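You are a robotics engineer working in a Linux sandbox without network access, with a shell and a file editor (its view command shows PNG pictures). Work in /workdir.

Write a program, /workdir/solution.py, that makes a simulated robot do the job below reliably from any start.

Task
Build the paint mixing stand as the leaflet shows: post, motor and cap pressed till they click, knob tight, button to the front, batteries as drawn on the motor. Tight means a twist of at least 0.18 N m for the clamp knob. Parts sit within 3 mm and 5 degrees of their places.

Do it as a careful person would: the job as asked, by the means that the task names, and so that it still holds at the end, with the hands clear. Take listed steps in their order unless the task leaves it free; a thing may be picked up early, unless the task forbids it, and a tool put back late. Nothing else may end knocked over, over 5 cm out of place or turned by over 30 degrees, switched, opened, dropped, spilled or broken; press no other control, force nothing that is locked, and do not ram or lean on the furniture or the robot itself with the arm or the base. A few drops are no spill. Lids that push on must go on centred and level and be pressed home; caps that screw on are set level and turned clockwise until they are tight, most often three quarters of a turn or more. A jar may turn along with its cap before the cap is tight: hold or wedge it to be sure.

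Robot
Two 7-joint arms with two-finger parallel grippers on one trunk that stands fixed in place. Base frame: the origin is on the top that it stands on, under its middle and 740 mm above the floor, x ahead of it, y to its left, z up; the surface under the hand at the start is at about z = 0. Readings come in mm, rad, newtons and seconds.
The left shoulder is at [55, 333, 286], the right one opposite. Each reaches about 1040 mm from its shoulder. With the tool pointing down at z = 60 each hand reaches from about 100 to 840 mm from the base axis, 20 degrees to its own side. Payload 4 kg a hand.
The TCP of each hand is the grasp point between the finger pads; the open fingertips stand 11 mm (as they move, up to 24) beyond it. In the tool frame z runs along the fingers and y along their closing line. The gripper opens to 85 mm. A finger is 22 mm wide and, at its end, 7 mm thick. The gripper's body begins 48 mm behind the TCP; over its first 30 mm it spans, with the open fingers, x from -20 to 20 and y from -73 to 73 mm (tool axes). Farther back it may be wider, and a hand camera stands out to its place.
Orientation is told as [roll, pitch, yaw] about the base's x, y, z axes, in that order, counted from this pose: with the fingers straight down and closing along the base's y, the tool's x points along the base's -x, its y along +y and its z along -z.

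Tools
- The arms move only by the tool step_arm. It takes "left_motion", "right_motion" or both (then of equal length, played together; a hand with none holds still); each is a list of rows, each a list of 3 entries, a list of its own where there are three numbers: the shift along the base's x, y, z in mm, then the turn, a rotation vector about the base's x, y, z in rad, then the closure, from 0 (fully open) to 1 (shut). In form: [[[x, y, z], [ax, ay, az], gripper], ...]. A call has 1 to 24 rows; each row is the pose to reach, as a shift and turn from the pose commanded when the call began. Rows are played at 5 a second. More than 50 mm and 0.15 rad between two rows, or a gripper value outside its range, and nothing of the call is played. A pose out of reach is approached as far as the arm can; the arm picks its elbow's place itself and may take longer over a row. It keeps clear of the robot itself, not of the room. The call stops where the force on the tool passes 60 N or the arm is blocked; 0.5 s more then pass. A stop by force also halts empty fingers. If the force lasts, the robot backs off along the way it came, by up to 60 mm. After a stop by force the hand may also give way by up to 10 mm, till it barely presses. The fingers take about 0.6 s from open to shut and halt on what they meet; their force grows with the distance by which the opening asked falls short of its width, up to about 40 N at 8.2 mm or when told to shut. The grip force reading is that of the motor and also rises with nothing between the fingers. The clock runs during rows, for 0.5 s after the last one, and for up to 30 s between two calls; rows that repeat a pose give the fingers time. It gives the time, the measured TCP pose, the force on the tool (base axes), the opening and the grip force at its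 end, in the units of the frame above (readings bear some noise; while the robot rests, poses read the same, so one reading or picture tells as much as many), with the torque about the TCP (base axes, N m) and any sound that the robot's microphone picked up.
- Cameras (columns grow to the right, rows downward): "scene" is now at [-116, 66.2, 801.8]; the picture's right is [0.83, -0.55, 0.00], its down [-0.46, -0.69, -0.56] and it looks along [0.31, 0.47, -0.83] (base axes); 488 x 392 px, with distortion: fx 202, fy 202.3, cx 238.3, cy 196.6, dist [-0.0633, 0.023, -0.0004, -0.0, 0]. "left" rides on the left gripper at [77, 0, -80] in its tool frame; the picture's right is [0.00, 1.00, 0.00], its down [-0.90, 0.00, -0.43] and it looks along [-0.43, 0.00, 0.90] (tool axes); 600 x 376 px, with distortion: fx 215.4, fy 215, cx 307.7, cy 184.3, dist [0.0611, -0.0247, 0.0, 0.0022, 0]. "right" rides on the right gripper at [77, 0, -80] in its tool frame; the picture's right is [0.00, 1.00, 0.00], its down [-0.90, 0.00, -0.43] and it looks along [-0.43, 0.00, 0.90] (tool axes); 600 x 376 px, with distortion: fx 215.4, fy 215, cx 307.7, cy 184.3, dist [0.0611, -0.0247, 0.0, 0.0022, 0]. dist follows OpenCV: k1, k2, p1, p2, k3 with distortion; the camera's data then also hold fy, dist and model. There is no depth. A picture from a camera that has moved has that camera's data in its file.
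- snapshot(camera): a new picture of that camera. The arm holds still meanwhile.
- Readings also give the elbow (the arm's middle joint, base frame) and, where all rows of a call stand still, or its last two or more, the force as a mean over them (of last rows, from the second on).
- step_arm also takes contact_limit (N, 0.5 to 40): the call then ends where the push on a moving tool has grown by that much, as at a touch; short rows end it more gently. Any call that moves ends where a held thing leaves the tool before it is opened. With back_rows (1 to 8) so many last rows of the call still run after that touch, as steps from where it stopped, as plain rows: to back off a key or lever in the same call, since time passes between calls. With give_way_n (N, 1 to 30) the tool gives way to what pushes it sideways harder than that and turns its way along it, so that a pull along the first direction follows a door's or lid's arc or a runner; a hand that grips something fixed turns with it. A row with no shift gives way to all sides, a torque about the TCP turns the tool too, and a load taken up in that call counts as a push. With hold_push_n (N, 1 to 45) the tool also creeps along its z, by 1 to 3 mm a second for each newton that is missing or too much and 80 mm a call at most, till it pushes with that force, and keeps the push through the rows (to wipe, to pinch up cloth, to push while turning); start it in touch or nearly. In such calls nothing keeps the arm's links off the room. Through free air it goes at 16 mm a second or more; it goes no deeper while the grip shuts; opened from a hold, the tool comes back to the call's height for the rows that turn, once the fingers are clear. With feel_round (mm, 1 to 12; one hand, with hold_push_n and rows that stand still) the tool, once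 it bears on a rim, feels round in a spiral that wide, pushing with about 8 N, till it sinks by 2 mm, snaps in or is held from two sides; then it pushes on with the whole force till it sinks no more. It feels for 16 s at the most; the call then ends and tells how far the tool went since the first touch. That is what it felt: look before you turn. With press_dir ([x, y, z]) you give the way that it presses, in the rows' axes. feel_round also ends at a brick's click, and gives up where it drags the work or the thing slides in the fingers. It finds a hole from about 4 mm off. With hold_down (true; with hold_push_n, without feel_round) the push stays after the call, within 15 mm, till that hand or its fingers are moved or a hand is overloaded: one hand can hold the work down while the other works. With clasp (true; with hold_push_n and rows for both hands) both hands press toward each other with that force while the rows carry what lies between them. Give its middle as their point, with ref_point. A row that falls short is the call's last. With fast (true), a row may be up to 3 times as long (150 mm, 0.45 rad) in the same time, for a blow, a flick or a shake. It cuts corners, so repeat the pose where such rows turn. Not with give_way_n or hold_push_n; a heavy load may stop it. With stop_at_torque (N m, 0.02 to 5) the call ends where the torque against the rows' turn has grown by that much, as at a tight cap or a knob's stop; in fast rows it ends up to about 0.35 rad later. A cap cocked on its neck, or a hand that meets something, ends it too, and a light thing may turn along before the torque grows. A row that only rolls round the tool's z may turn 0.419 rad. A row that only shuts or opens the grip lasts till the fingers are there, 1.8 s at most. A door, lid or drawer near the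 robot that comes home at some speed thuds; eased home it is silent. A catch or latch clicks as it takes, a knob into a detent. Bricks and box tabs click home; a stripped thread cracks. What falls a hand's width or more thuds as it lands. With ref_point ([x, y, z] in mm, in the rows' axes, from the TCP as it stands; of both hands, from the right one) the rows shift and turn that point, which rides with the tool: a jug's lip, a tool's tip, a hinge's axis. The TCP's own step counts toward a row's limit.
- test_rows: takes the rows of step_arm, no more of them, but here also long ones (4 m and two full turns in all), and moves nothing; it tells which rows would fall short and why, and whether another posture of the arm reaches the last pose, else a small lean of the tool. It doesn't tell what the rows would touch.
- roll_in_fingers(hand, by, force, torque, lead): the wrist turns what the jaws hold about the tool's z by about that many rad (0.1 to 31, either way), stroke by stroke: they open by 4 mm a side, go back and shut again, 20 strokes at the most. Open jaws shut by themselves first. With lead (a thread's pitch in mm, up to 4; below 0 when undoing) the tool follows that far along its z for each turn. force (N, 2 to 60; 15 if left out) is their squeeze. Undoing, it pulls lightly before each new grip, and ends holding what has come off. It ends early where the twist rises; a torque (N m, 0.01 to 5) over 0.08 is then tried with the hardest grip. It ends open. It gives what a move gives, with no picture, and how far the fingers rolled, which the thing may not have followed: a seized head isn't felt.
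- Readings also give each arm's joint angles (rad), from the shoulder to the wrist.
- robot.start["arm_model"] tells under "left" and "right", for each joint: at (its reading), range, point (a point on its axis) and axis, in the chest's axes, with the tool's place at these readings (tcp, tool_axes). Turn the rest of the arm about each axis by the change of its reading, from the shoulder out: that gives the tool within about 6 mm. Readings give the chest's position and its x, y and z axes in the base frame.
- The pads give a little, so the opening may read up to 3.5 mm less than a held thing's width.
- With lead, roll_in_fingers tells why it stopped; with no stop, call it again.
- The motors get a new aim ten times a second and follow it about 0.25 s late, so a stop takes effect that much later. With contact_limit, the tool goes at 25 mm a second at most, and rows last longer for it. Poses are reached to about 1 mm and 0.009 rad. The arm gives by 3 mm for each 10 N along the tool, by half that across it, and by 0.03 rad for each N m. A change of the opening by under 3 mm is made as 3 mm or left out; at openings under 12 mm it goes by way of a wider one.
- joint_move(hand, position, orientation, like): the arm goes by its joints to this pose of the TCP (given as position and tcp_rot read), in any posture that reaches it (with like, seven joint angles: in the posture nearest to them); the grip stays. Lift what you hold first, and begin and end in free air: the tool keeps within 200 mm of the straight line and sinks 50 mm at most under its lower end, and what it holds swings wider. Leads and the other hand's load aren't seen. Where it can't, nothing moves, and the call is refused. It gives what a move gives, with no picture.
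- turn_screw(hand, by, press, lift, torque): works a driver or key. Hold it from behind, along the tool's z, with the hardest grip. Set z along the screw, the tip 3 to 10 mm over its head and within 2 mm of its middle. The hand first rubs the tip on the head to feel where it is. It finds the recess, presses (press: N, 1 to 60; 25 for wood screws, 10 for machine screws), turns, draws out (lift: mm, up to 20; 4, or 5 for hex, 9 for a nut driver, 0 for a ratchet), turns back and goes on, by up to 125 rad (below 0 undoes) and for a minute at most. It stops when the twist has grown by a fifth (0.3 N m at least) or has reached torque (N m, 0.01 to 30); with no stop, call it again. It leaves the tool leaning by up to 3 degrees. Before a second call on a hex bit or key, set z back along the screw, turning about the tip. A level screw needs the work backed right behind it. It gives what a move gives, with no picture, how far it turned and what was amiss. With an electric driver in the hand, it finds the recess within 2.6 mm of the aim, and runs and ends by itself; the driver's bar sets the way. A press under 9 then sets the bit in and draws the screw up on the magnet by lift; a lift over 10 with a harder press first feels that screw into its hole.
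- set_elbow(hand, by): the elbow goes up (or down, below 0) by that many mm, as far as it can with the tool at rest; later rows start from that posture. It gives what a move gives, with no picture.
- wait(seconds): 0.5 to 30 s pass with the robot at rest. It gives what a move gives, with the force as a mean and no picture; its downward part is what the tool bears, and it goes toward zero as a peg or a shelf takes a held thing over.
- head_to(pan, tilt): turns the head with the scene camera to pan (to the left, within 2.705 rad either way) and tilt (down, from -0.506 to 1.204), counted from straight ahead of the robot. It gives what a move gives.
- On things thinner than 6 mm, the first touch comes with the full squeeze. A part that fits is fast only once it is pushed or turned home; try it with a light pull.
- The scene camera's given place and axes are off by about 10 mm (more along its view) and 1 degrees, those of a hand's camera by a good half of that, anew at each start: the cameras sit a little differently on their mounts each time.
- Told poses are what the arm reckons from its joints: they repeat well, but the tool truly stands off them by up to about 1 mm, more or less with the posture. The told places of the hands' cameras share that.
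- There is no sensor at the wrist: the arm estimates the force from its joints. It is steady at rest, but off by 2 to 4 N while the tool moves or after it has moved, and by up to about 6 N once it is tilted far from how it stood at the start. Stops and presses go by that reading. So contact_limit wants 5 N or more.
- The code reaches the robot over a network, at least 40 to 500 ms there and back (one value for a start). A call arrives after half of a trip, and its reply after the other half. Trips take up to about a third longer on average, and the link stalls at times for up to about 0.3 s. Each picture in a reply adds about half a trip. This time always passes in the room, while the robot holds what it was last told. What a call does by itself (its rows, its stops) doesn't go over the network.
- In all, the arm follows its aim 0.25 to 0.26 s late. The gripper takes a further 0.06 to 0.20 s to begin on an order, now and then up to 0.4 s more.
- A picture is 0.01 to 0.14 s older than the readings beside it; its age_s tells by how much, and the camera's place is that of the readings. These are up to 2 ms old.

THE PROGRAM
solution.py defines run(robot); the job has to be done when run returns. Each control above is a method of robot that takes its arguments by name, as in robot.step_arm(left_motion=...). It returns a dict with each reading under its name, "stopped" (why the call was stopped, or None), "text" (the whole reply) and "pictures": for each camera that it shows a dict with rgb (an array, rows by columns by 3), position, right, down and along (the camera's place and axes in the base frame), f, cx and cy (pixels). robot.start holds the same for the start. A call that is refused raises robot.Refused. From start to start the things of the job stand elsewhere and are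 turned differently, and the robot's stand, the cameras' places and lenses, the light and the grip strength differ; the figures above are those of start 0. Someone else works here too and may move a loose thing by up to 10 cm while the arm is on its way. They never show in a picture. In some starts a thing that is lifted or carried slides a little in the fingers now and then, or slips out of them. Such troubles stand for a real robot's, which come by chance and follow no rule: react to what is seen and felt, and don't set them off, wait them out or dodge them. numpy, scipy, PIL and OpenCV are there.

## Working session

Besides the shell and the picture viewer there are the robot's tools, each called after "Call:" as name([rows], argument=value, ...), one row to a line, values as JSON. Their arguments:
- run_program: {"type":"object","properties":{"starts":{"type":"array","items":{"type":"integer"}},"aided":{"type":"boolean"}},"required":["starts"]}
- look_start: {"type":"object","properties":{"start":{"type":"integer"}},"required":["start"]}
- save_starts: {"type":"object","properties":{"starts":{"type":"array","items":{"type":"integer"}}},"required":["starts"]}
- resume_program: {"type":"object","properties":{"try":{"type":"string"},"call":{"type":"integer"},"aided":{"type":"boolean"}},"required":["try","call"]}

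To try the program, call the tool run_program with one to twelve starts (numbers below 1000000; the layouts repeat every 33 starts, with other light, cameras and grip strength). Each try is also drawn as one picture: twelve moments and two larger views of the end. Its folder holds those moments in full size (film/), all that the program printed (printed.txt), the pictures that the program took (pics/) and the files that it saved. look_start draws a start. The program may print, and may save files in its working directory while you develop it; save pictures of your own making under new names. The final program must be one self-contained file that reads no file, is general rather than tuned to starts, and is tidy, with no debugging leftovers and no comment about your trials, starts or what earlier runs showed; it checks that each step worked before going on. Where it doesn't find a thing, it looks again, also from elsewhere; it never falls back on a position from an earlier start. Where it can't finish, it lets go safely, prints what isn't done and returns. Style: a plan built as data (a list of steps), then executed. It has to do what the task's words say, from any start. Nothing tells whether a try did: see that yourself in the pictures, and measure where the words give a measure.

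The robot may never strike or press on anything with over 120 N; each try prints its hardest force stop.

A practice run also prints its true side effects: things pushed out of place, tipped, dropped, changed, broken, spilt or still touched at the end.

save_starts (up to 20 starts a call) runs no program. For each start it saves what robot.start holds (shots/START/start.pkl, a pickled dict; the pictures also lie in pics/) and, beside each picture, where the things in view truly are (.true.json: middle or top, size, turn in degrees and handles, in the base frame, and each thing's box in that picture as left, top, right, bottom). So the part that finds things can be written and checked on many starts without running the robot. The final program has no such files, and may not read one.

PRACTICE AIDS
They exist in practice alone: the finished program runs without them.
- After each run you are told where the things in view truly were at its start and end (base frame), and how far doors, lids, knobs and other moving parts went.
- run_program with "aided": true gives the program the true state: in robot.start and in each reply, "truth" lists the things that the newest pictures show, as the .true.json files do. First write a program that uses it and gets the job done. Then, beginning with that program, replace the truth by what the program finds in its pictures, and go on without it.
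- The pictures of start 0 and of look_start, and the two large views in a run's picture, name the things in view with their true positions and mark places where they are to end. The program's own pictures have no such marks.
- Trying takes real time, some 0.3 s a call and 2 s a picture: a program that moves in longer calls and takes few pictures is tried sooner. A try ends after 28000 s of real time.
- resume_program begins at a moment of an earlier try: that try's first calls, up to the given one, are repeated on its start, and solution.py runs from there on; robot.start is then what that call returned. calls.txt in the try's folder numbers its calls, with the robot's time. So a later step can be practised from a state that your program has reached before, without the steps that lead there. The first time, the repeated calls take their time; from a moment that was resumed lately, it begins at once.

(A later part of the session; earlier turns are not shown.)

View /workdir/dev/m.png

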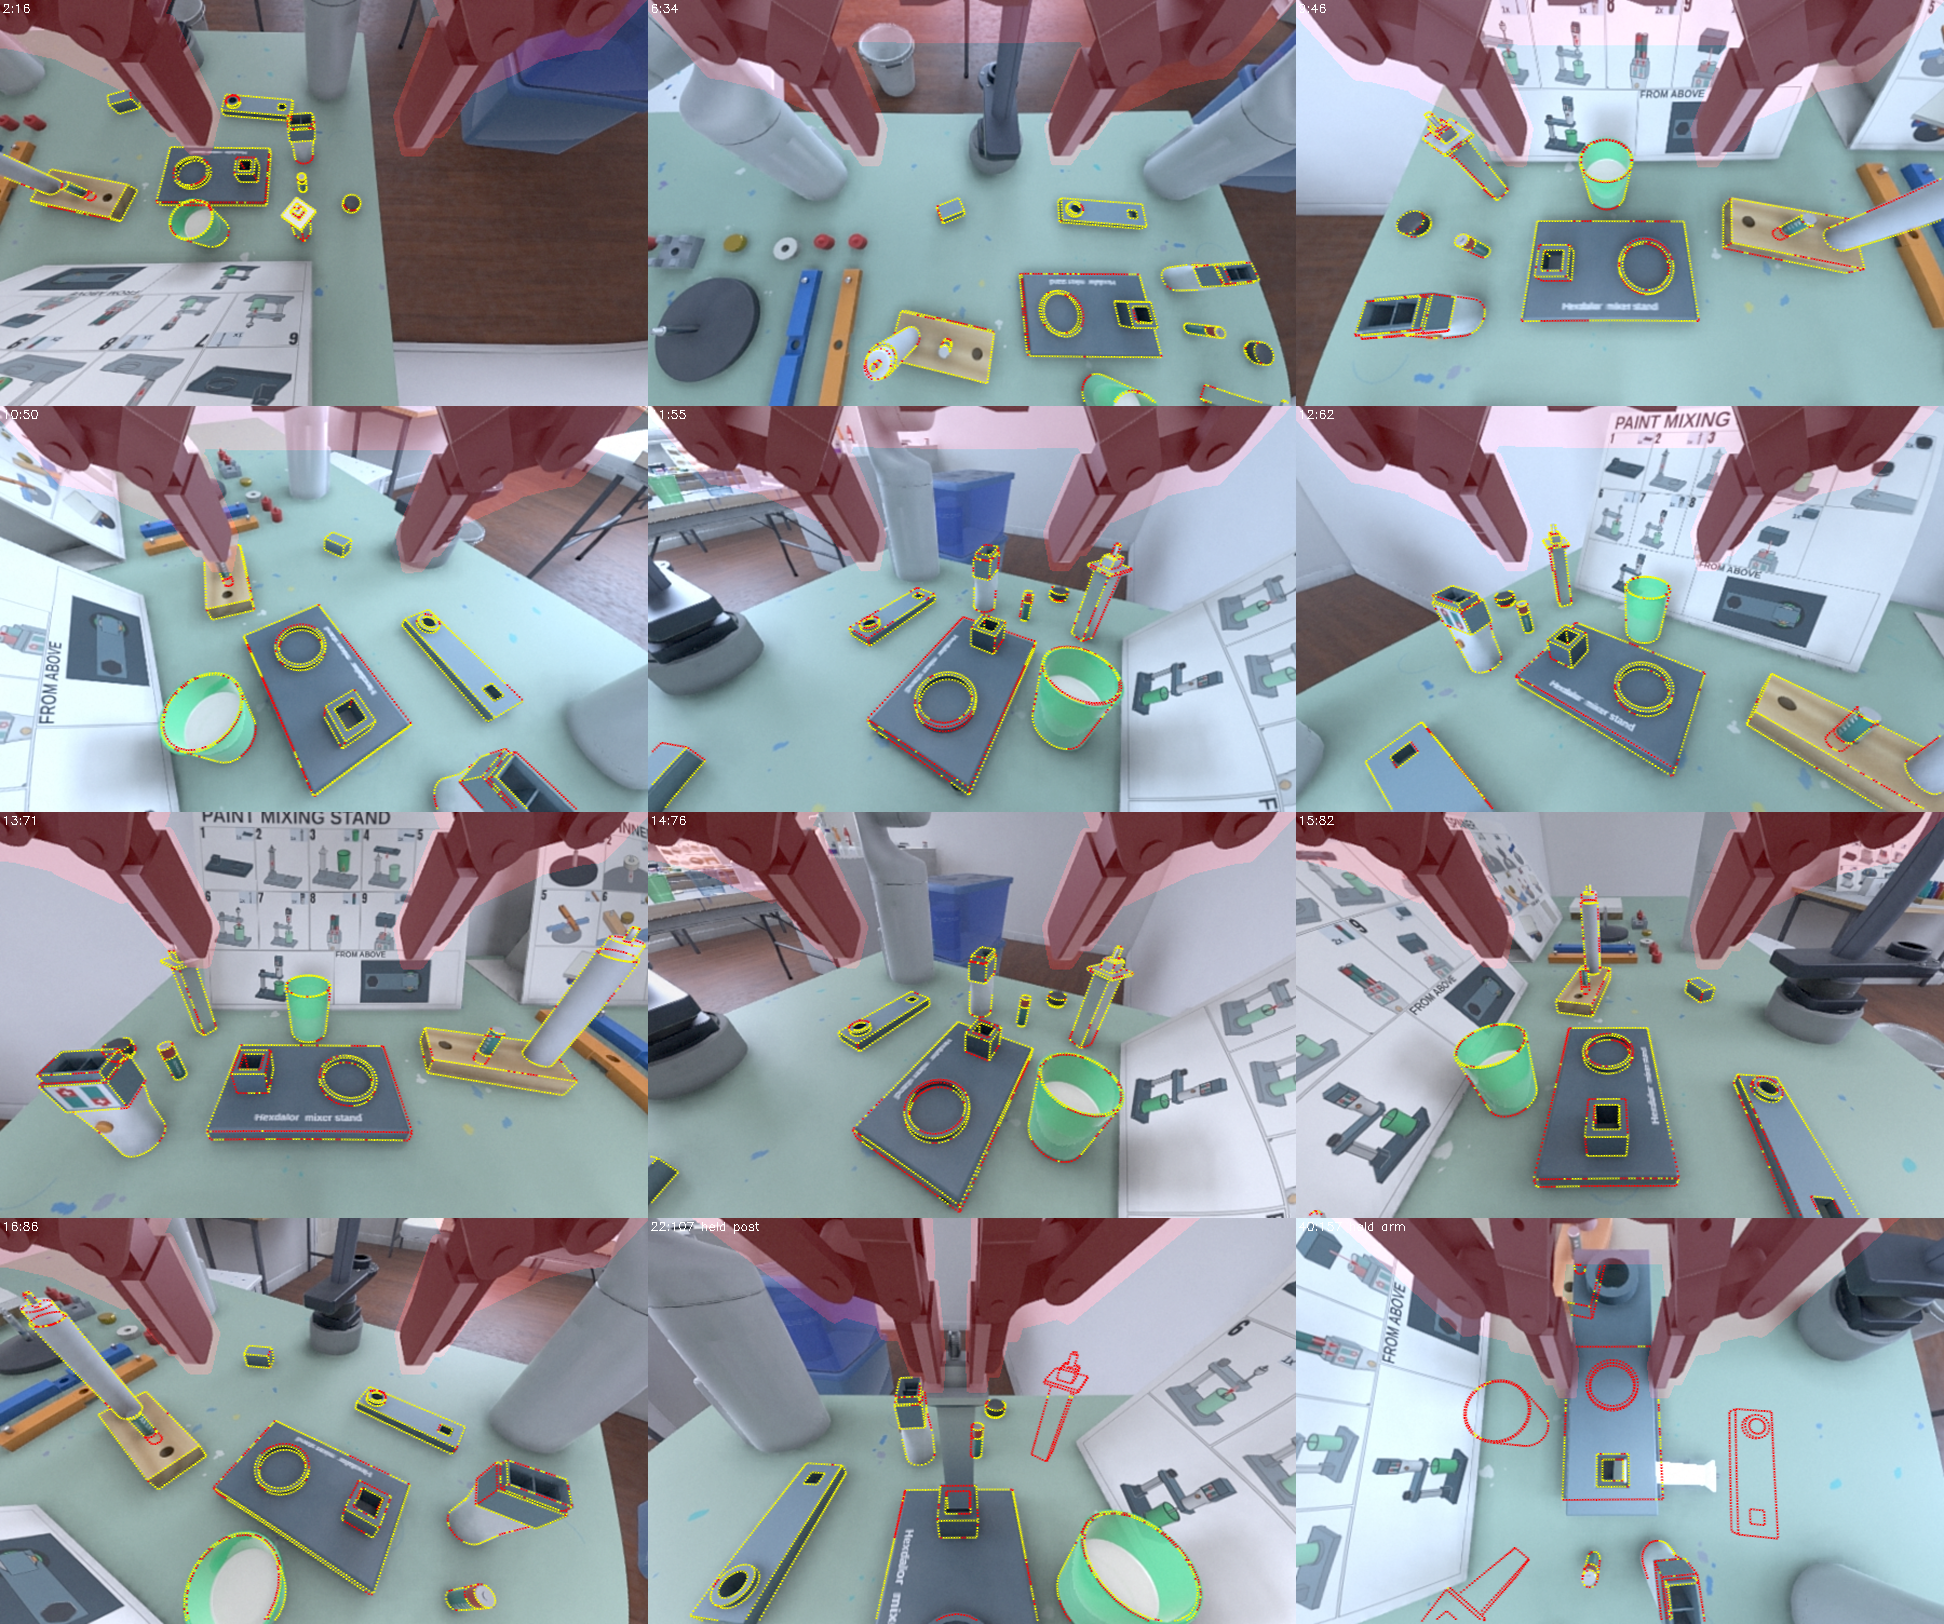

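```bash
cd /workdir && ls -la . src dev && wc -l src/*.py && cat src/a_geom.py src/b_body.py src/c_parts.py
```

```text
.:
total 104
drwxr-xr-x  8 agent agent  4096 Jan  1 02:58 .
drwxr-xr-x 22 root  root   4096 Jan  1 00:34 ..
drwxr-xr-x  2 agent agent  4096 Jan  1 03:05 dev
drwxr-xr-x  2 agent agent  4096 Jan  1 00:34 pics
drwxr-xr-x 12 agent agent  4096 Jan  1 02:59 runs
drwxr-xr-x 35 agent agent  4096 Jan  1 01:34 shots
-rw-r--r--  1 agent agent 71158 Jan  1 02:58 solution.py
drwxr-xr-x  2 agent agent  4096 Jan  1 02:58 src
drwxr-xr-x  3 agent agent  4096 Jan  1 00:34 start0

dev:
total 38436
drwxr-xr-x 2 agent agent     4096 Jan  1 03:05 .
drwxr-xr-x 8 agent agent     4096 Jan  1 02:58 ..
-rw-r--r-- 1 agent agent     4417 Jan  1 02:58 aided.py
-rw-r--r-- 1 agent agent     4866 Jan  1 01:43 ba.py
-rw-r--r-- 1 agent agent 31958812 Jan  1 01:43 ba_004_start1.pkl
-rw-r--r-- 1 agent agent     1277 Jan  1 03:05 c1.py
-rw-r--r-- 1 agent agent      457 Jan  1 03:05 cal012.pkl
-rw-r--r-- 1 agent agent      600 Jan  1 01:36 e1.py
-rw-r--r-- 1 agent agent     1880 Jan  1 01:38 e2.py
-rw-r--r-- 1 agent agent     2049 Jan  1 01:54 e3.py
-rw-r--r-- 1 agent agent     2571 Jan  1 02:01 e4.py
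-rw-r--r-- 1 agent agent      680 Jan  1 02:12 e5.py
-rw-r--r-- 1 agent agent     1464 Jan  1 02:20 e6.py
-rw-r--r-- 1 agent agent      953 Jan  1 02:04 ehead.py
-rw-r--r-- 1 agent agent     1278 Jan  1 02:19 emodels.py
-rw-r--r-- 1 agent agent     1321 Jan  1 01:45 f1.py
-rw-r--r-- 1 agent agent     2135 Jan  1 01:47 f2.py
-rw-r--r-- 1 agent agent      994 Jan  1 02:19 f3.py
-rw-r--r-- 1 agent agent     2389 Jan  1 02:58 fake.py
-rw-r--r-- 1 agent agent     1207 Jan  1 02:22 g1.py
-rw-r--r-- 1 agent agent     1154 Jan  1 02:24 g2.py
-rw-r--r-- 1 agent agent      926 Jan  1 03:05 lay.py
-rw-r--r-- 1 agent agent      876 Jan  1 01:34 list.py
-rw-r--r-- 1 agent agent    35974 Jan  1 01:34 list.txt
-rw-r--r-- 1 agent agent  4506565 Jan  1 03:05 m.png
-rw-r--r-- 1 agent agent  2678486 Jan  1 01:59 m2.png
-rw-r--r-- 1 agent agent     1361 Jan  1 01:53 maps.py
-rwxr-xr-x 1 agent agent      165 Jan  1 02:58 mk.sh
-rw-r--r-- 1 agent agent      738 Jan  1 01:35 mont.py
-rw-r--r-- 1 agent agent     3044 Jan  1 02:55 o1.txt
-rw-r--r-- 1 agent agent     2843 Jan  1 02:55 o2.txt
-rw-r--r-- 1 agent agent     4087 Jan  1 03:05 off.py
-rw-r--r-- 1 agent agent     1206 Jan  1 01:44 ortho.py
-rw-r--r-- 1 agent agent      981 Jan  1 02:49 p1.py
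-rw-r--r-- 1 agent agent     1423 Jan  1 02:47 p2.py
-rw-r--r-- 1 agent agent      485 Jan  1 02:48 p3.py
-rw-r--r-- 1 agent agent      340 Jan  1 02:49 p4.py
-rw-r--r-- 1 agent agent      745 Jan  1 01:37 sh.py
-rw-r--r-- 1 agent agent      835 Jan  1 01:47 t1.py
-rw-r--r-- 1 agent agent      618 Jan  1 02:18 t2.py
-rw-r--r-- 1 agent agent     1286 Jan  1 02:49 truth.py
-rw-r--r-- 1 agent agent     1934 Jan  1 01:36 xlib.py
-rw-r--r-- 1 agent agent     4470 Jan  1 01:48 xlib2.py

src:
total 92
drwxr-xr-x 2 agent agent  4096 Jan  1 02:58 .
drwxr-xr-x 8 agent agent  4096 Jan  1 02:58 ..
-rw-r--r-- 1 agent agent  9615 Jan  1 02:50 a_geom.py
-rw-r--r-- 1 agent agent  2698 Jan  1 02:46 b_body.py
-rw-r--r-- 1 agent agent  7692 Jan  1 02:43 c_parts.py
-rw-r--r-- 1 agent agent 10558 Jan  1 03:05 d_view.py
-rw-r--r-- 1 agent agent  4882 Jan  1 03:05 e_kin.py
-rw-r--r-- 1 agent agent  4090 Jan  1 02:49 f_world.py
-rw-r--r-- 1 agent agent  4689 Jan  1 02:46 g_hand.py
-rw-r--r-- 1 agent agent 14116 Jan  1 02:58 h_plan.py
-rw-r--r-- 1 agent agent  9209 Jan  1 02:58 y_job.py
  237 src/a_geom.py
   56 src/b_body.py
  152 src/c_parts.py
  199 src/d_view.py
   94 src/e_kin.py
   93 src/f_world.py
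  117 src/g_hand.py
  272 src/h_plan.py
  207 src/y_job.py
 1427 total
import functools
import itertools
import math
from dataclasses import dataclass, field

import cv2
import numpy as np
from scipy import ndimage
from scipy.spatial import cKDTree
from scipy.spatial.transform import Rotation

# ----------------------------------------------------------------------------
# Poses: 4 x 4 matrices, millimetres
# ----------------------------------------------------------------------------

X, Y, Z = np.eye(3)
TOOL_DOWN = np.diag([-1.0, 1.0, -1.0])


def unit(v):
    return v / np.maximum(np.linalg.norm(v, axis=-1, keepdims=True), 1e-12)


def pose(position=(0, 0, 0), axes=None):
    T = np.eye(4)
    T[:3, 3] = position
    if axes is not None:
        T[:3, :3] = axes
    return T


def shift(x=0.0, y=0.0, z=0.0):
    return pose((x, y, z))


def turn(axis, degrees):
    return pose(axes=cv2.Rodrigues(np.asarray(axis, float) * math.radians(degrees))[0])


def nudge(v):
    """The pose of a shift v[:3] and a rotation vector v[3:]."""
    return pose(v[:3], cv2.Rodrigues(np.asarray(v[3:], float))[0])


def inverse(T):
    return pose(-T[:3, :3].T @ T[:3, 3], T[:3, :3].T)


def apply(T, points):
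    return np.asarray(points, float) @ T[:3, :3].T + T[:3, 3]


def rotation_between(A, B):
    """The rotation vector, in base axes, that turns pose A into pose B."""
    return Rotation.from_matrix(B[:3, :3] @ A[:3, :3].T).as_rotvec()


def gap(A, B):
    """How far two poses are apart: (mm, degrees)."""
    return (float(np.linalg.norm(A[:3, 3] - B[:3, 3])),
            math.degrees(np.linalg.norm(rotation_between(A, B))))


def blend(A, B, t):
    return pose(A[:3, 3] + t * (B[:3, 3] - A[:3, 3]),
                cv2.Rodrigues(rotation_between(A, B) * t)[0] @ A[:3, :3])


def heading(T):
    return math.degrees(math.atan2(T[1, 0], T[0, 0]))


def lean(T):
    """Degrees between a pose's z axis and the vertical."""
    return math.degrees(math.acos(np.clip(T[2, 2], -1, 1)))


# ----------------------------------------------------------------------------
# Shapes: solids lofted through rings of points
# ----------------------------------------------------------------------------

def rectangle(sx, sy, z, x=0.0, y=0.0):
    return np.array([[x + a * sx / 2, y + b * sy / 2, z] for a, b in ((1, -1), (1, 1), (-1, 1), (-1, -1))])


def circle(diameter, z, x=0.0, y=0.0, sides=24):
    a = np.arange(sides) * 2 * math.pi / sides
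    r = diameter / 2 * (2 / (1 + math.cos(math.pi / sides)) if sides > 8 else 1)
    return np.c_[x + r * np.cos(a), y + r * np.sin(a), np.full(sides, float(z))]


def squircle(sx, sy, z, power, sides=24):
    a = np.arange(sides) * 2 * math.pi / sides
    xy = np.c_[np.cos(a), np.sin(a)]
    return np.c_[np.sign(xy) * np.abs(xy) ** (2 / power) * [sx / 2, sy / 2], np.full(sides, float(z))]


class Shape:
    """Triangles with colours (to tell what hides what) and edges (to be matched to pictures)."""

    def __init__(self):
        self.triangles = np.zeros((0, 3, 3))
        self.colours = []
        self.ends = np.zeros((0, 2, 3))
        self.normals = np.zeros((0, 2, 3))
        self.sharp = np.zeros(0, bool)

    def add_edge(self, a, b, n1, n2, sharp):
        self.ends = np.concatenate([self.ends, [[a, b]]])
        self.normals = np.concatenate([self.normals, [[n1, n2]]])
        self.sharp = np.append(self.sharp, sharp)

    def add_face(self, corners, colour):
        fan = [[corners[0], corners[k], corners[k + 1]] for k in range(1, len(corners) - 1)]
        self.triangles = np.concatenate([self.triangles, fan])
        self.colours += [colour] * len(fan)

    def loft(self, rings, colour, bottom=True, top=True, plain=()):
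        """Joins rings that run anticlockwise, outside first from the bottom up.

        The colour is one name or one for each band. Rings listed in plain carry no edges."""
        n, bands = len(rings[0]), len(rings) - 1
        colours = [colour] * bands if isinstance(colour, str) else colour
        normals = []
        for low, high, paint in zip(rings, rings[1:], colours):
            low2, high2 = np.roll(low, -1, 0), np.roll(high, -1, 0)
            normals.append(unit(np.cross(high2 - low, high - low2)))
            for k in range(n):
                self.add_face([low[k], low2[k], high2[k], high[k]], paint)
                before, after = normals[-1][k - 1], normals[-1][k]
                if abs(high[k][2] - low[k][2]) > 1e-6:
                    self.add_edge(low[k], high[k], before, after, before @ after < 0.8)
        if bottom:
            self.add_face(rings[0][::-1], colours[0])
        if top:
            self.add_face(rings[-1], colours[-1])
        sides = [np.tile(-Z if bottom else Z, (n, 1))] + normals + [np.tile(Z, (n, 1))]
        paints = [colours[0]] + list(colours) + [colours[-1]]
        for j, ring in enumerate(rings):
            if j not in plain:
                for k in range(n):
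                    n1, n2 = sides[j][k], sides[j + 1][k]
                    self.add_edge(ring[k], ring[(k + 1) % n], n1, n2, n1 @ n2 < 0.8 or paints[j] != paints[j + 1])
        return self

    def outline(self, ring, normal):
        """An edge drawn on a face: the rim of a hole or of a mark."""
        for a, b in zip(ring, np.roll(ring, -1, 0)):
            self.add_edge(a, b, normal, normal, True)
        return self

    def join(self, other, T=np.eye(4)):
        self.triangles = np.concatenate([self.triangles, apply(T, other.triangles)])
        self.colours = self.colours + other.colours
        self.ends = np.concatenate([self.ends, apply(T, other.ends)])
        self.normals = np.concatenate([self.normals, other.normals @ T[:3, :3].T])
        self.sharp = np.concatenate([self.sharp, other.sharp])
        return self


def hidden(eye, points, triangles, margin=0.6):
    """Which points have one of the triangles between them and the eye."""
    if len(triangles) == 0 or len(points) == 0:
        return np.zeros(len(points), bool)
    corners = triangles - eye
    normal = np.cross(corners[:, 1] - corners[:, 0], corners[:, 2] - corners[:, 0])
    depth = np.einsum('ij,ij->i', normal, corners[:, 0])
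    facing = depth < -1e-9
    corners, normal, depth = corners[facing], normal[facing], depth[facing]
    rays = points - eye
    reach = np.linalg.norm(rays, axis=1, keepdims=True)
    rays = rays / reach
    inside = (rays @ normal.T) * (reach - margin) < depth
    for k in range(3):
        inside &= rays @ unit(np.cross(corners[:, k], corners[:, (k + 1) % 3])).T < 1e-7
    return inside.any(axis=1)


# ----------------------------------------------------------------------------
# Solids: plain bodies, to keep clear of
# ----------------------------------------------------------------------------

class Solid:
    """A prism with rounded corners that stands along the z axis of pose T."""

    def __init__(self, sx, sy, low, high, x=0.0, y=0.0, corner=0.0, T=np.eye(4)):
        self.pose = T @ shift(x, y, (low + high) / 2)
        self.half = np.array([sx, sy, high - low]) / 2
        self.corner = corner

    def distance(self, points):
        q = np.abs((points - self.pose[:3, 3]) @ self.pose[:3, :3]) - self.half
        a, b, up = q[..., 0] + self.corner, q[..., 1] + self.corner, q[..., 2]
        side = np.hypot(np.maximum(a, 0), np.maximum(b, 0)) + np.minimum(np.maximum(a, b), 0) - self.corner
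        return np.hypot(np.maximum(side, 0), np.maximum(up, 0)) + np.minimum(np.maximum(side, up), 0)

    def skin(self, spacing):
        """Points all over the surface."""
        lines = [np.linspace(-h, h, max(2, math.ceil(2 * h / spacing) + 1)) for h in self.half]
        grid = np.stack(np.meshgrid(*lines, indexing='ij'), -1).reshape(-1, 3)
        points = grid[(np.abs(grid) > self.half - 1e-6).any(1)]
        core = np.clip(points[:, :2], self.corner - self.half[:2], self.half[:2] - self.corner)
        out = points[:, :2] - core
        points[:, :2] = core + unit(out) * np.minimum(np.linalg.norm(out, axis=1, keepdims=True), self.corner)
        return apply(self.pose, points)


def rod(diameter, low, high, x=0.0, y=0.0, T=np.eye(4)):
    return Solid(diameter, diameter, low, high, x, y, diameter / 2, T)


def distance_to(solids, points):
    return np.min([solid.distance(points) for solid in solids], axis=0)


class Cloud:
    """Points with margins, in small groups so that groups far from everything can be skipped."""

    def __init__(self, points, margins):
        self.points, self.margins = points, margins
        _, group = np.unique(np.floor(points / 36 + 0.5), axis=0, return_inverse=True)
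        self.group = group.ravel()
        count = np.bincount(self.group)
        self.centres = np.stack([np.bincount(self.group, axis) / count for axis in points.T], 1)
        self.radii = np.zeros(len(count))
        np.maximum.at(self.radii, self.group, np.linalg.norm(points - self.centres[self.group], axis=1) + margins)

    def clearance(self, poses, distance, enough):
        """The least distance from these points, at each of the poses, to what distance() measures."""
        R, t = poses[:, :3, :3], poses[:, :3, 3]
        centres = self.centres @ R.transpose(0, 2, 1) + t[:, None]
        rough = distance(centres.reshape(-1, 3), enough + self.radii.max()).reshape(centres.shape[:2])
        least = np.minimum((rough + self.radii).min(1), enough)
        at, point = np.nonzero(((rough - self.radii < enough) & (least > -5)[:, None])[:, self.group])
        points = np.einsum('nij,nj->ni', R[at], self.points[point]) + t[at]
        np.minimum.at(least, at, distance(points, enough + self.margins.max()) - self.margins[point])
        return least
# ----------------------------------------------------------------------------
# The robot's own body
# ----------------------------------------------------------------------------

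FULL_OPENING = 85.0
WRIST_BEHIND = 309.5
LINK_RADIUS = 60.0


def fingertip(opening):
    """How far the fingertips stand beyond the TCP."""
    return math.sqrt(57.49 ** 2 - (opening / 2 - 5.7) ** 2) - 33


def finger_link(start, end, thick, wide):
    """A bar between two points of the tool's y-z plane."""
    dy, dz = np.subtract(end, start)
    T = shift(0, *start) @ turn(X, -math.degrees(math.atan2(dy, dz)))
    return Solid(wide, thick, -3, math.hypot(dy, dz) + 3, T=T)


@functools.lru_cache(maxsize=None)
def gripper(opening):
    """The gripper's solids in the tool frame: pads, links and body."""
    half, tip = opening / 2, fingertip(opening)
    swing = math.radians(33.2) - math.atan2(half - 5.7, tip + 33)
    knuckle = np.array([30.6 + 31.7 * math.cos(swing), -83.5 + 31.7 * math.sin(swing)])
    heel, spur = np.array([half + 7, tip - 44]), np.array([half + 25.5, tip - 50])
    pads, links = [], []
    for side in (1, -1):
        pads += [Solid(22, 7, tip - 37.5, tip, y=side * (half + 3.5)),
                 Solid(15, 5.5, tip - 40, tip - 7, y=side * (half + 9.75))]
        bars = [((12.7, -77), heel, 12, 39), (heel, spur, 11, 27), (spur + (0, 2), knuckle, 13, 27),
                ((30.6, -83), knuckle, 12, 14)]
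        links += [finger_link(np.multiply(a, (side, 1)), np.multiply(b, (side, 1)), *size) for a, b, *size in bars]
    body = [Solid(36, 56, -80, -48), Solid(64, 84, -99, -76, corner=25), rod(76, -200, -99),
            rod(92, -WRIST_BEHIND, -200), Solid(26, 34, -120, -80, x=-44), Solid(30, 36, -112, -82, x=81),
            Solid(40, 24, -128, -102, x=55), Solid(50, 94, -162, -140, x=60)]
    return pads, links, body


@functools.lru_cache(maxsize=None)
def gripper_cloud(opening):
    skins = [(solid.skin(spacing), margin)
             for solids, spacing, margin in zip(gripper(opening), (6, 11, 17), (0.0, 2.0, 6.0)) for solid in solids]
    return Cloud(np.concatenate([skin for skin, _ in skins]),
                 np.concatenate([np.full(len(skin), margin) for skin, margin in skins]))


HAND_SPHERES = np.array([[0, 0, -5, 55], [0, 0, -70, 75], [75, 0, -100, 32], [50, 0, -150, 58], [0, 0, -150, 45],
                         [0, 0, -205, 52], [0, 0, -260, 52]], float)

TRUNK = ([rod(100, 0, 235, 60, y) for y in (330, -330)]
         + [rod(112, 0, 60), Solid(190, 66, 60, 112, x=-38, corner=15),
            Solid(56, 44, 0, 700, T=shift(-10, 0, 100) @ turn(Y, -7)), rod(190, 730, 880, x=-100)])
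SHOULDERS = [rod(146, 235, 340, 60, y) for y in (330, -330)]
# ----------------------------------------------------------------------------
# The kit: each part in its own frame, z up from its foot, the front towards -y
# ----------------------------------------------------------------------------

@dataclass(eq=False)
class Grip:
    """Where the tool stands, in a part's frame, to hold it across a width."""
    tool: np.ndarray
    width: float
    fits: bool
    cost: float


def grips(width, point, depth, yaws, pitches, fits_up_to=180, cost=0.0):
    """Grips that reach depth past a point, from above or pitched about the closing line.

    Those pitched by fits_up_to degrees at most are good for fitting the part, the others only for moving it."""
    return [Grip(shift(*point) @ turn(Z, yaw) @ turn(Y, pitch) @ pose(axes=TOOL_DOWN)
                 @ shift(z=depth - 8 * abs(math.sin(math.radians(2 * pitch))) - fingertip(width)),
                 width, abs(pitch) <= fits_up_to, cost)
            for yaw in yaws for pitch in pitches]


def both_ways(*pitches):
    return sorted({sign * pitch for pitch in pitches for sign in (1, -1)})


@dataclass(eq=False)
class Kind:
    name: str
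    shape: Shape
    solids: list
    rests: list = field(default_factory=lambda: [np.eye(4)])
    symmetry: int = 1
    grips: list = field(default_factory=list)
    squeeze: float = 20.0
    level: bool = False

    def __post_init__(self):
        self.spins = np.array([turn(Z, 360 * k / self.symmetry) for k in range(self.symmetry)])
        self.skin = np.concatenate([solid.skin(7) for solid in self.solids])
        self.cloud = Cloud(self.skin, np.zeros(len(self.skin)))
        self.middle = (self.skin.min(0) + self.skin.max(0)) / 2
        self.radius = float(np.linalg.norm(self.skin - self.middle, axis=1).max())
        self.rests = [self.on_table(rest) for rest in self.rests]
        self.grips = [grip for grip in self.grips if self.room_in(grip) > 0.5]

    def on_table(self, R):
        """The part turned by R, its middle over the origin and its lowest point at z = 0."""
        x, y, _ = apply(R, self.middle)
        return shift(-x, -y, -apply(R, self.shape.triangles)[..., 2].min()) @ R

    def room_in(self, grip):
        """How far the part stays from all of the gripper but its pads."""
        _, links, body = gripper(round(grip.width))
        return distance_to(links + body, apply(inverse(grip.tool), self.skin)).min()


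ROUND = 24
UPRIGHT, INVERTED = np.eye(4), turn(X, 180)


def base_kind():
    shape = Shape().loft([rectangle(184.5, 111.5, 3.5), rectangle(184.5, 111.5, 18)], 'navy')
    shape.loft([rectangle(32.5, 32.5, 18, -60), rectangle(32.5, 32.5, 48, -60), rectangle(21, 21, 48, -60),
                rectangle(21, 21, 18.1, -60)], 'navy', bottom=False, top=False, plain=(3,))
    shape.loft([circle(61, 18, 40), circle(61, 26, 40), circle(53.6, 26, 40), circle(53.6, 18.1, 40)],
               'navy', bottom=False, top=False)
    kind = Kind('base', shape, [Solid(185, 112, 0, 18), Solid(33, 33, 18, 48, x=-60), rod(61, 18, 26, x=40)])
    kind.rests = [UPRIGHT]
    return kind


def post_kind():
    sizes = [(20, 0), (20, 107), (32.2, 107), (32.2, 110), (14.4, 110), (14.4, 121.4), (10.8, 123.2)]
    shape = Shape().loft([rectangle(side, side, z) for side, z in sizes], 'steel')
    shape.loft([circle(6, 123.2, sides=12), circle(6, 136, sides=12)], 'steel', bottom=False)
    solids = [Solid(20, 20, 0, 107), Solid(32.2, 32.2, 107, 110), Solid(14.4, 14.4, 110, 123), rod(6, 123, 136)]
    return Kind('post', shape, solids, [UPRIGHT, turn(X, 86.7)], 4,
                grips(14.4, (0, 0, 116), 4.5, [0], both_ways(0, 12, 24))
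                + grips(20, (0, 0, 70), 12, [0], both_ways(45, 57, 70), cost=0.5)
                + grips(20, (0, 0, 78), 8.5, [0], both_ways(80, 90, 105, 120), cost=0.5))


def beaker_kind():
    shape = Shape().loft([circle(50, 0), circle(58.7, 78), circle(56, 78), circle(51, 35)],
                         ['green', 'green', 'green'], top=False, plain=(3,))
    shape.add_face(circle(51, 35), 'paint')
    return Kind('beaker', shape, [rod(55, 0, 40), rod(58.7, 40, 78)], [UPRIGHT], ROUND,
                grips(57.2, (0, 0, 64), 12, [0], both_ways(0, 15, 30, 45)), squeeze=2.6, level=True)


def arm_kind():
    shape = Shape().loft([rectangle(140, 41.5, 0), rectangle(140, 41.5, 14.3)], 'slate')
    shape.outline(rectangle(15.1, 15.1, 14.3, -50.3), Z)
    shape.loft([circle(26.85, 14.3, 49.5), circle(26.85, 20.5, 49.5)], 'slate', bottom=False)
    shape.outline(circle(17.5, 20.5, 49.5), Z)
    holds = [grip for x in (0, -18, 18, -36, 36, -54, 54) for grip in grips(
        41.7, (x, 0, 7), 4.3, [0, 180], both_ways(0, 15, 30, 45), 180 if -20 < x < 20 else -1, abs(x) / 40)]
    return Kind('arm', shape, [Solid(140, 41.5, 0, 14.3), rod(27, 14.3, 20.5, x=49.5)], [UPRIGHT], 1, holds)


def knob_kind():
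    shape = Shape().loft([circle(25, 0), circle(25, 4), circle(30, 4), circle(30, 16.5), circle(24, 19)],
                         'black', plain=(1, 4))
    return Kind('knob', shape, [rod(31, 0, 19)], [UPRIGHT], ROUND,
                grips(29.6, (0, 0, 11), 4.5, [0], both_ways(0, 15, 30, 42), fits_up_to=0))


def whisk_kind():
    shape = Shape().loft([circle(23.2, 118), circle(23.2, 131)], 'white')
    shape.loft([circle(5.5, 131, sides=12), circle(5.5, 142, sides=12)], 'steel', bottom=False)
    return Kind('whisk', shape, [rod(14, 0, 118), rod(23.2, 118, 131), rod(6, 131, 142)], [turn(X, 88)], ROUND,
                grips(23.2, (0, 0, 125), 4.5, [0], both_ways(0, 12, 24)))


def motor_kind():
    shape = Shape().loft([circle(36, 0), circle(36.2, 35), squircle(41.5, 25.7, 64, 8)], 'white',
                         top=False, plain=(1, 2)).outline(circle(27.7, 0), -Z)
    shape.loft([rectangle(42, 26.2, 64), rectangle(42, 26.2, 93.8)], 'slate')
    shape.loft([rectangle(37.4, 21.8, 93.8), rectangle(37.4, 21.8, 102)], 'slate', bottom=False)
    solids = [rod(36, 0, 40), Solid(40, 33, 40, 64, corner=12), Solid(42, 26, 64, 94), Solid(37.4, 22, 94, 102)]
    return Kind('motor', shape, solids, [UPRIGHT, turn(X, 99.2)], 1,
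                grips(42, (0, 0, 80), 10, [90, -90], both_ways(0, 15, 30), fits_up_to=0)
                + grips(42, (0, 0, 77), 11, [90, -90], both_ways(45, 57, 70), fits_up_to=0)
                + grips(42, (0, 0, 77), 7, [90, -90], both_ways(85, 100, 115, 130), fits_up_to=0))


def battery_kind():
    shape = Shape().loft([circle(13.7, z, sides=16) for z in (0, 34.3, 48.3)], ['teal', 'red'], False, False)
    shape.add_face(circle(13.7, 0, sides=16)[::-1], 'steel')
    shape.add_face(circle(13.7, 48.3, sides=16), 'steel')
    return Kind('battery', shape, [rod(13.8, 0, 50)], [UPRIGHT, INVERTED, turn(X, 90)], ROUND,
                grips(13.7, (0, 0, 43), 5.5, [0], both_ways(0, 15, 30))
                + grips(13.7, (0, 0, 7), 5.5, [0], both_ways(180, 165, 150)))


def cap_kind():
    shape = Shape().loft([rectangle(42, 26, 0), rectangle(42, 26, 24.5)], 'slate')
    return Kind('cap', shape, [Solid(42, 26, 0, 24.5)], [UPRIGHT], 2,
                grips(26, (0, 0, 15), 7, [0], both_ways(0, 15, 30, 42), fits_up_to=0)
                + grips(42, (0, 0, 15), 7, [90], both_ways(0, 15, 30, 42), fits_up_to=0, cost=0.2))


def holder_kind():
    shape = Shape().loft([rectangle(140, 60, 0), rectangle(140, 60, 23.6)], 'wood')
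    shape.loft([circle(28, 23.6, 47), circle(28, 148, 47)], 'white', bottom=False)
    return Kind('holder', shape, [Solid(140, 60, 0, 23.6), rod(28, 23.6, 148, x=47)])


BASE, POST, BEAKER, ARM, KNOB = base_kind(), post_kind(), beaker_kind(), arm_kind(), knob_kind()
WHISK, MOTOR, BATTERY, CAP, HOLDER = whisk_kind(), motor_kind(), battery_kind(), cap_kind(), holder_kind()
```

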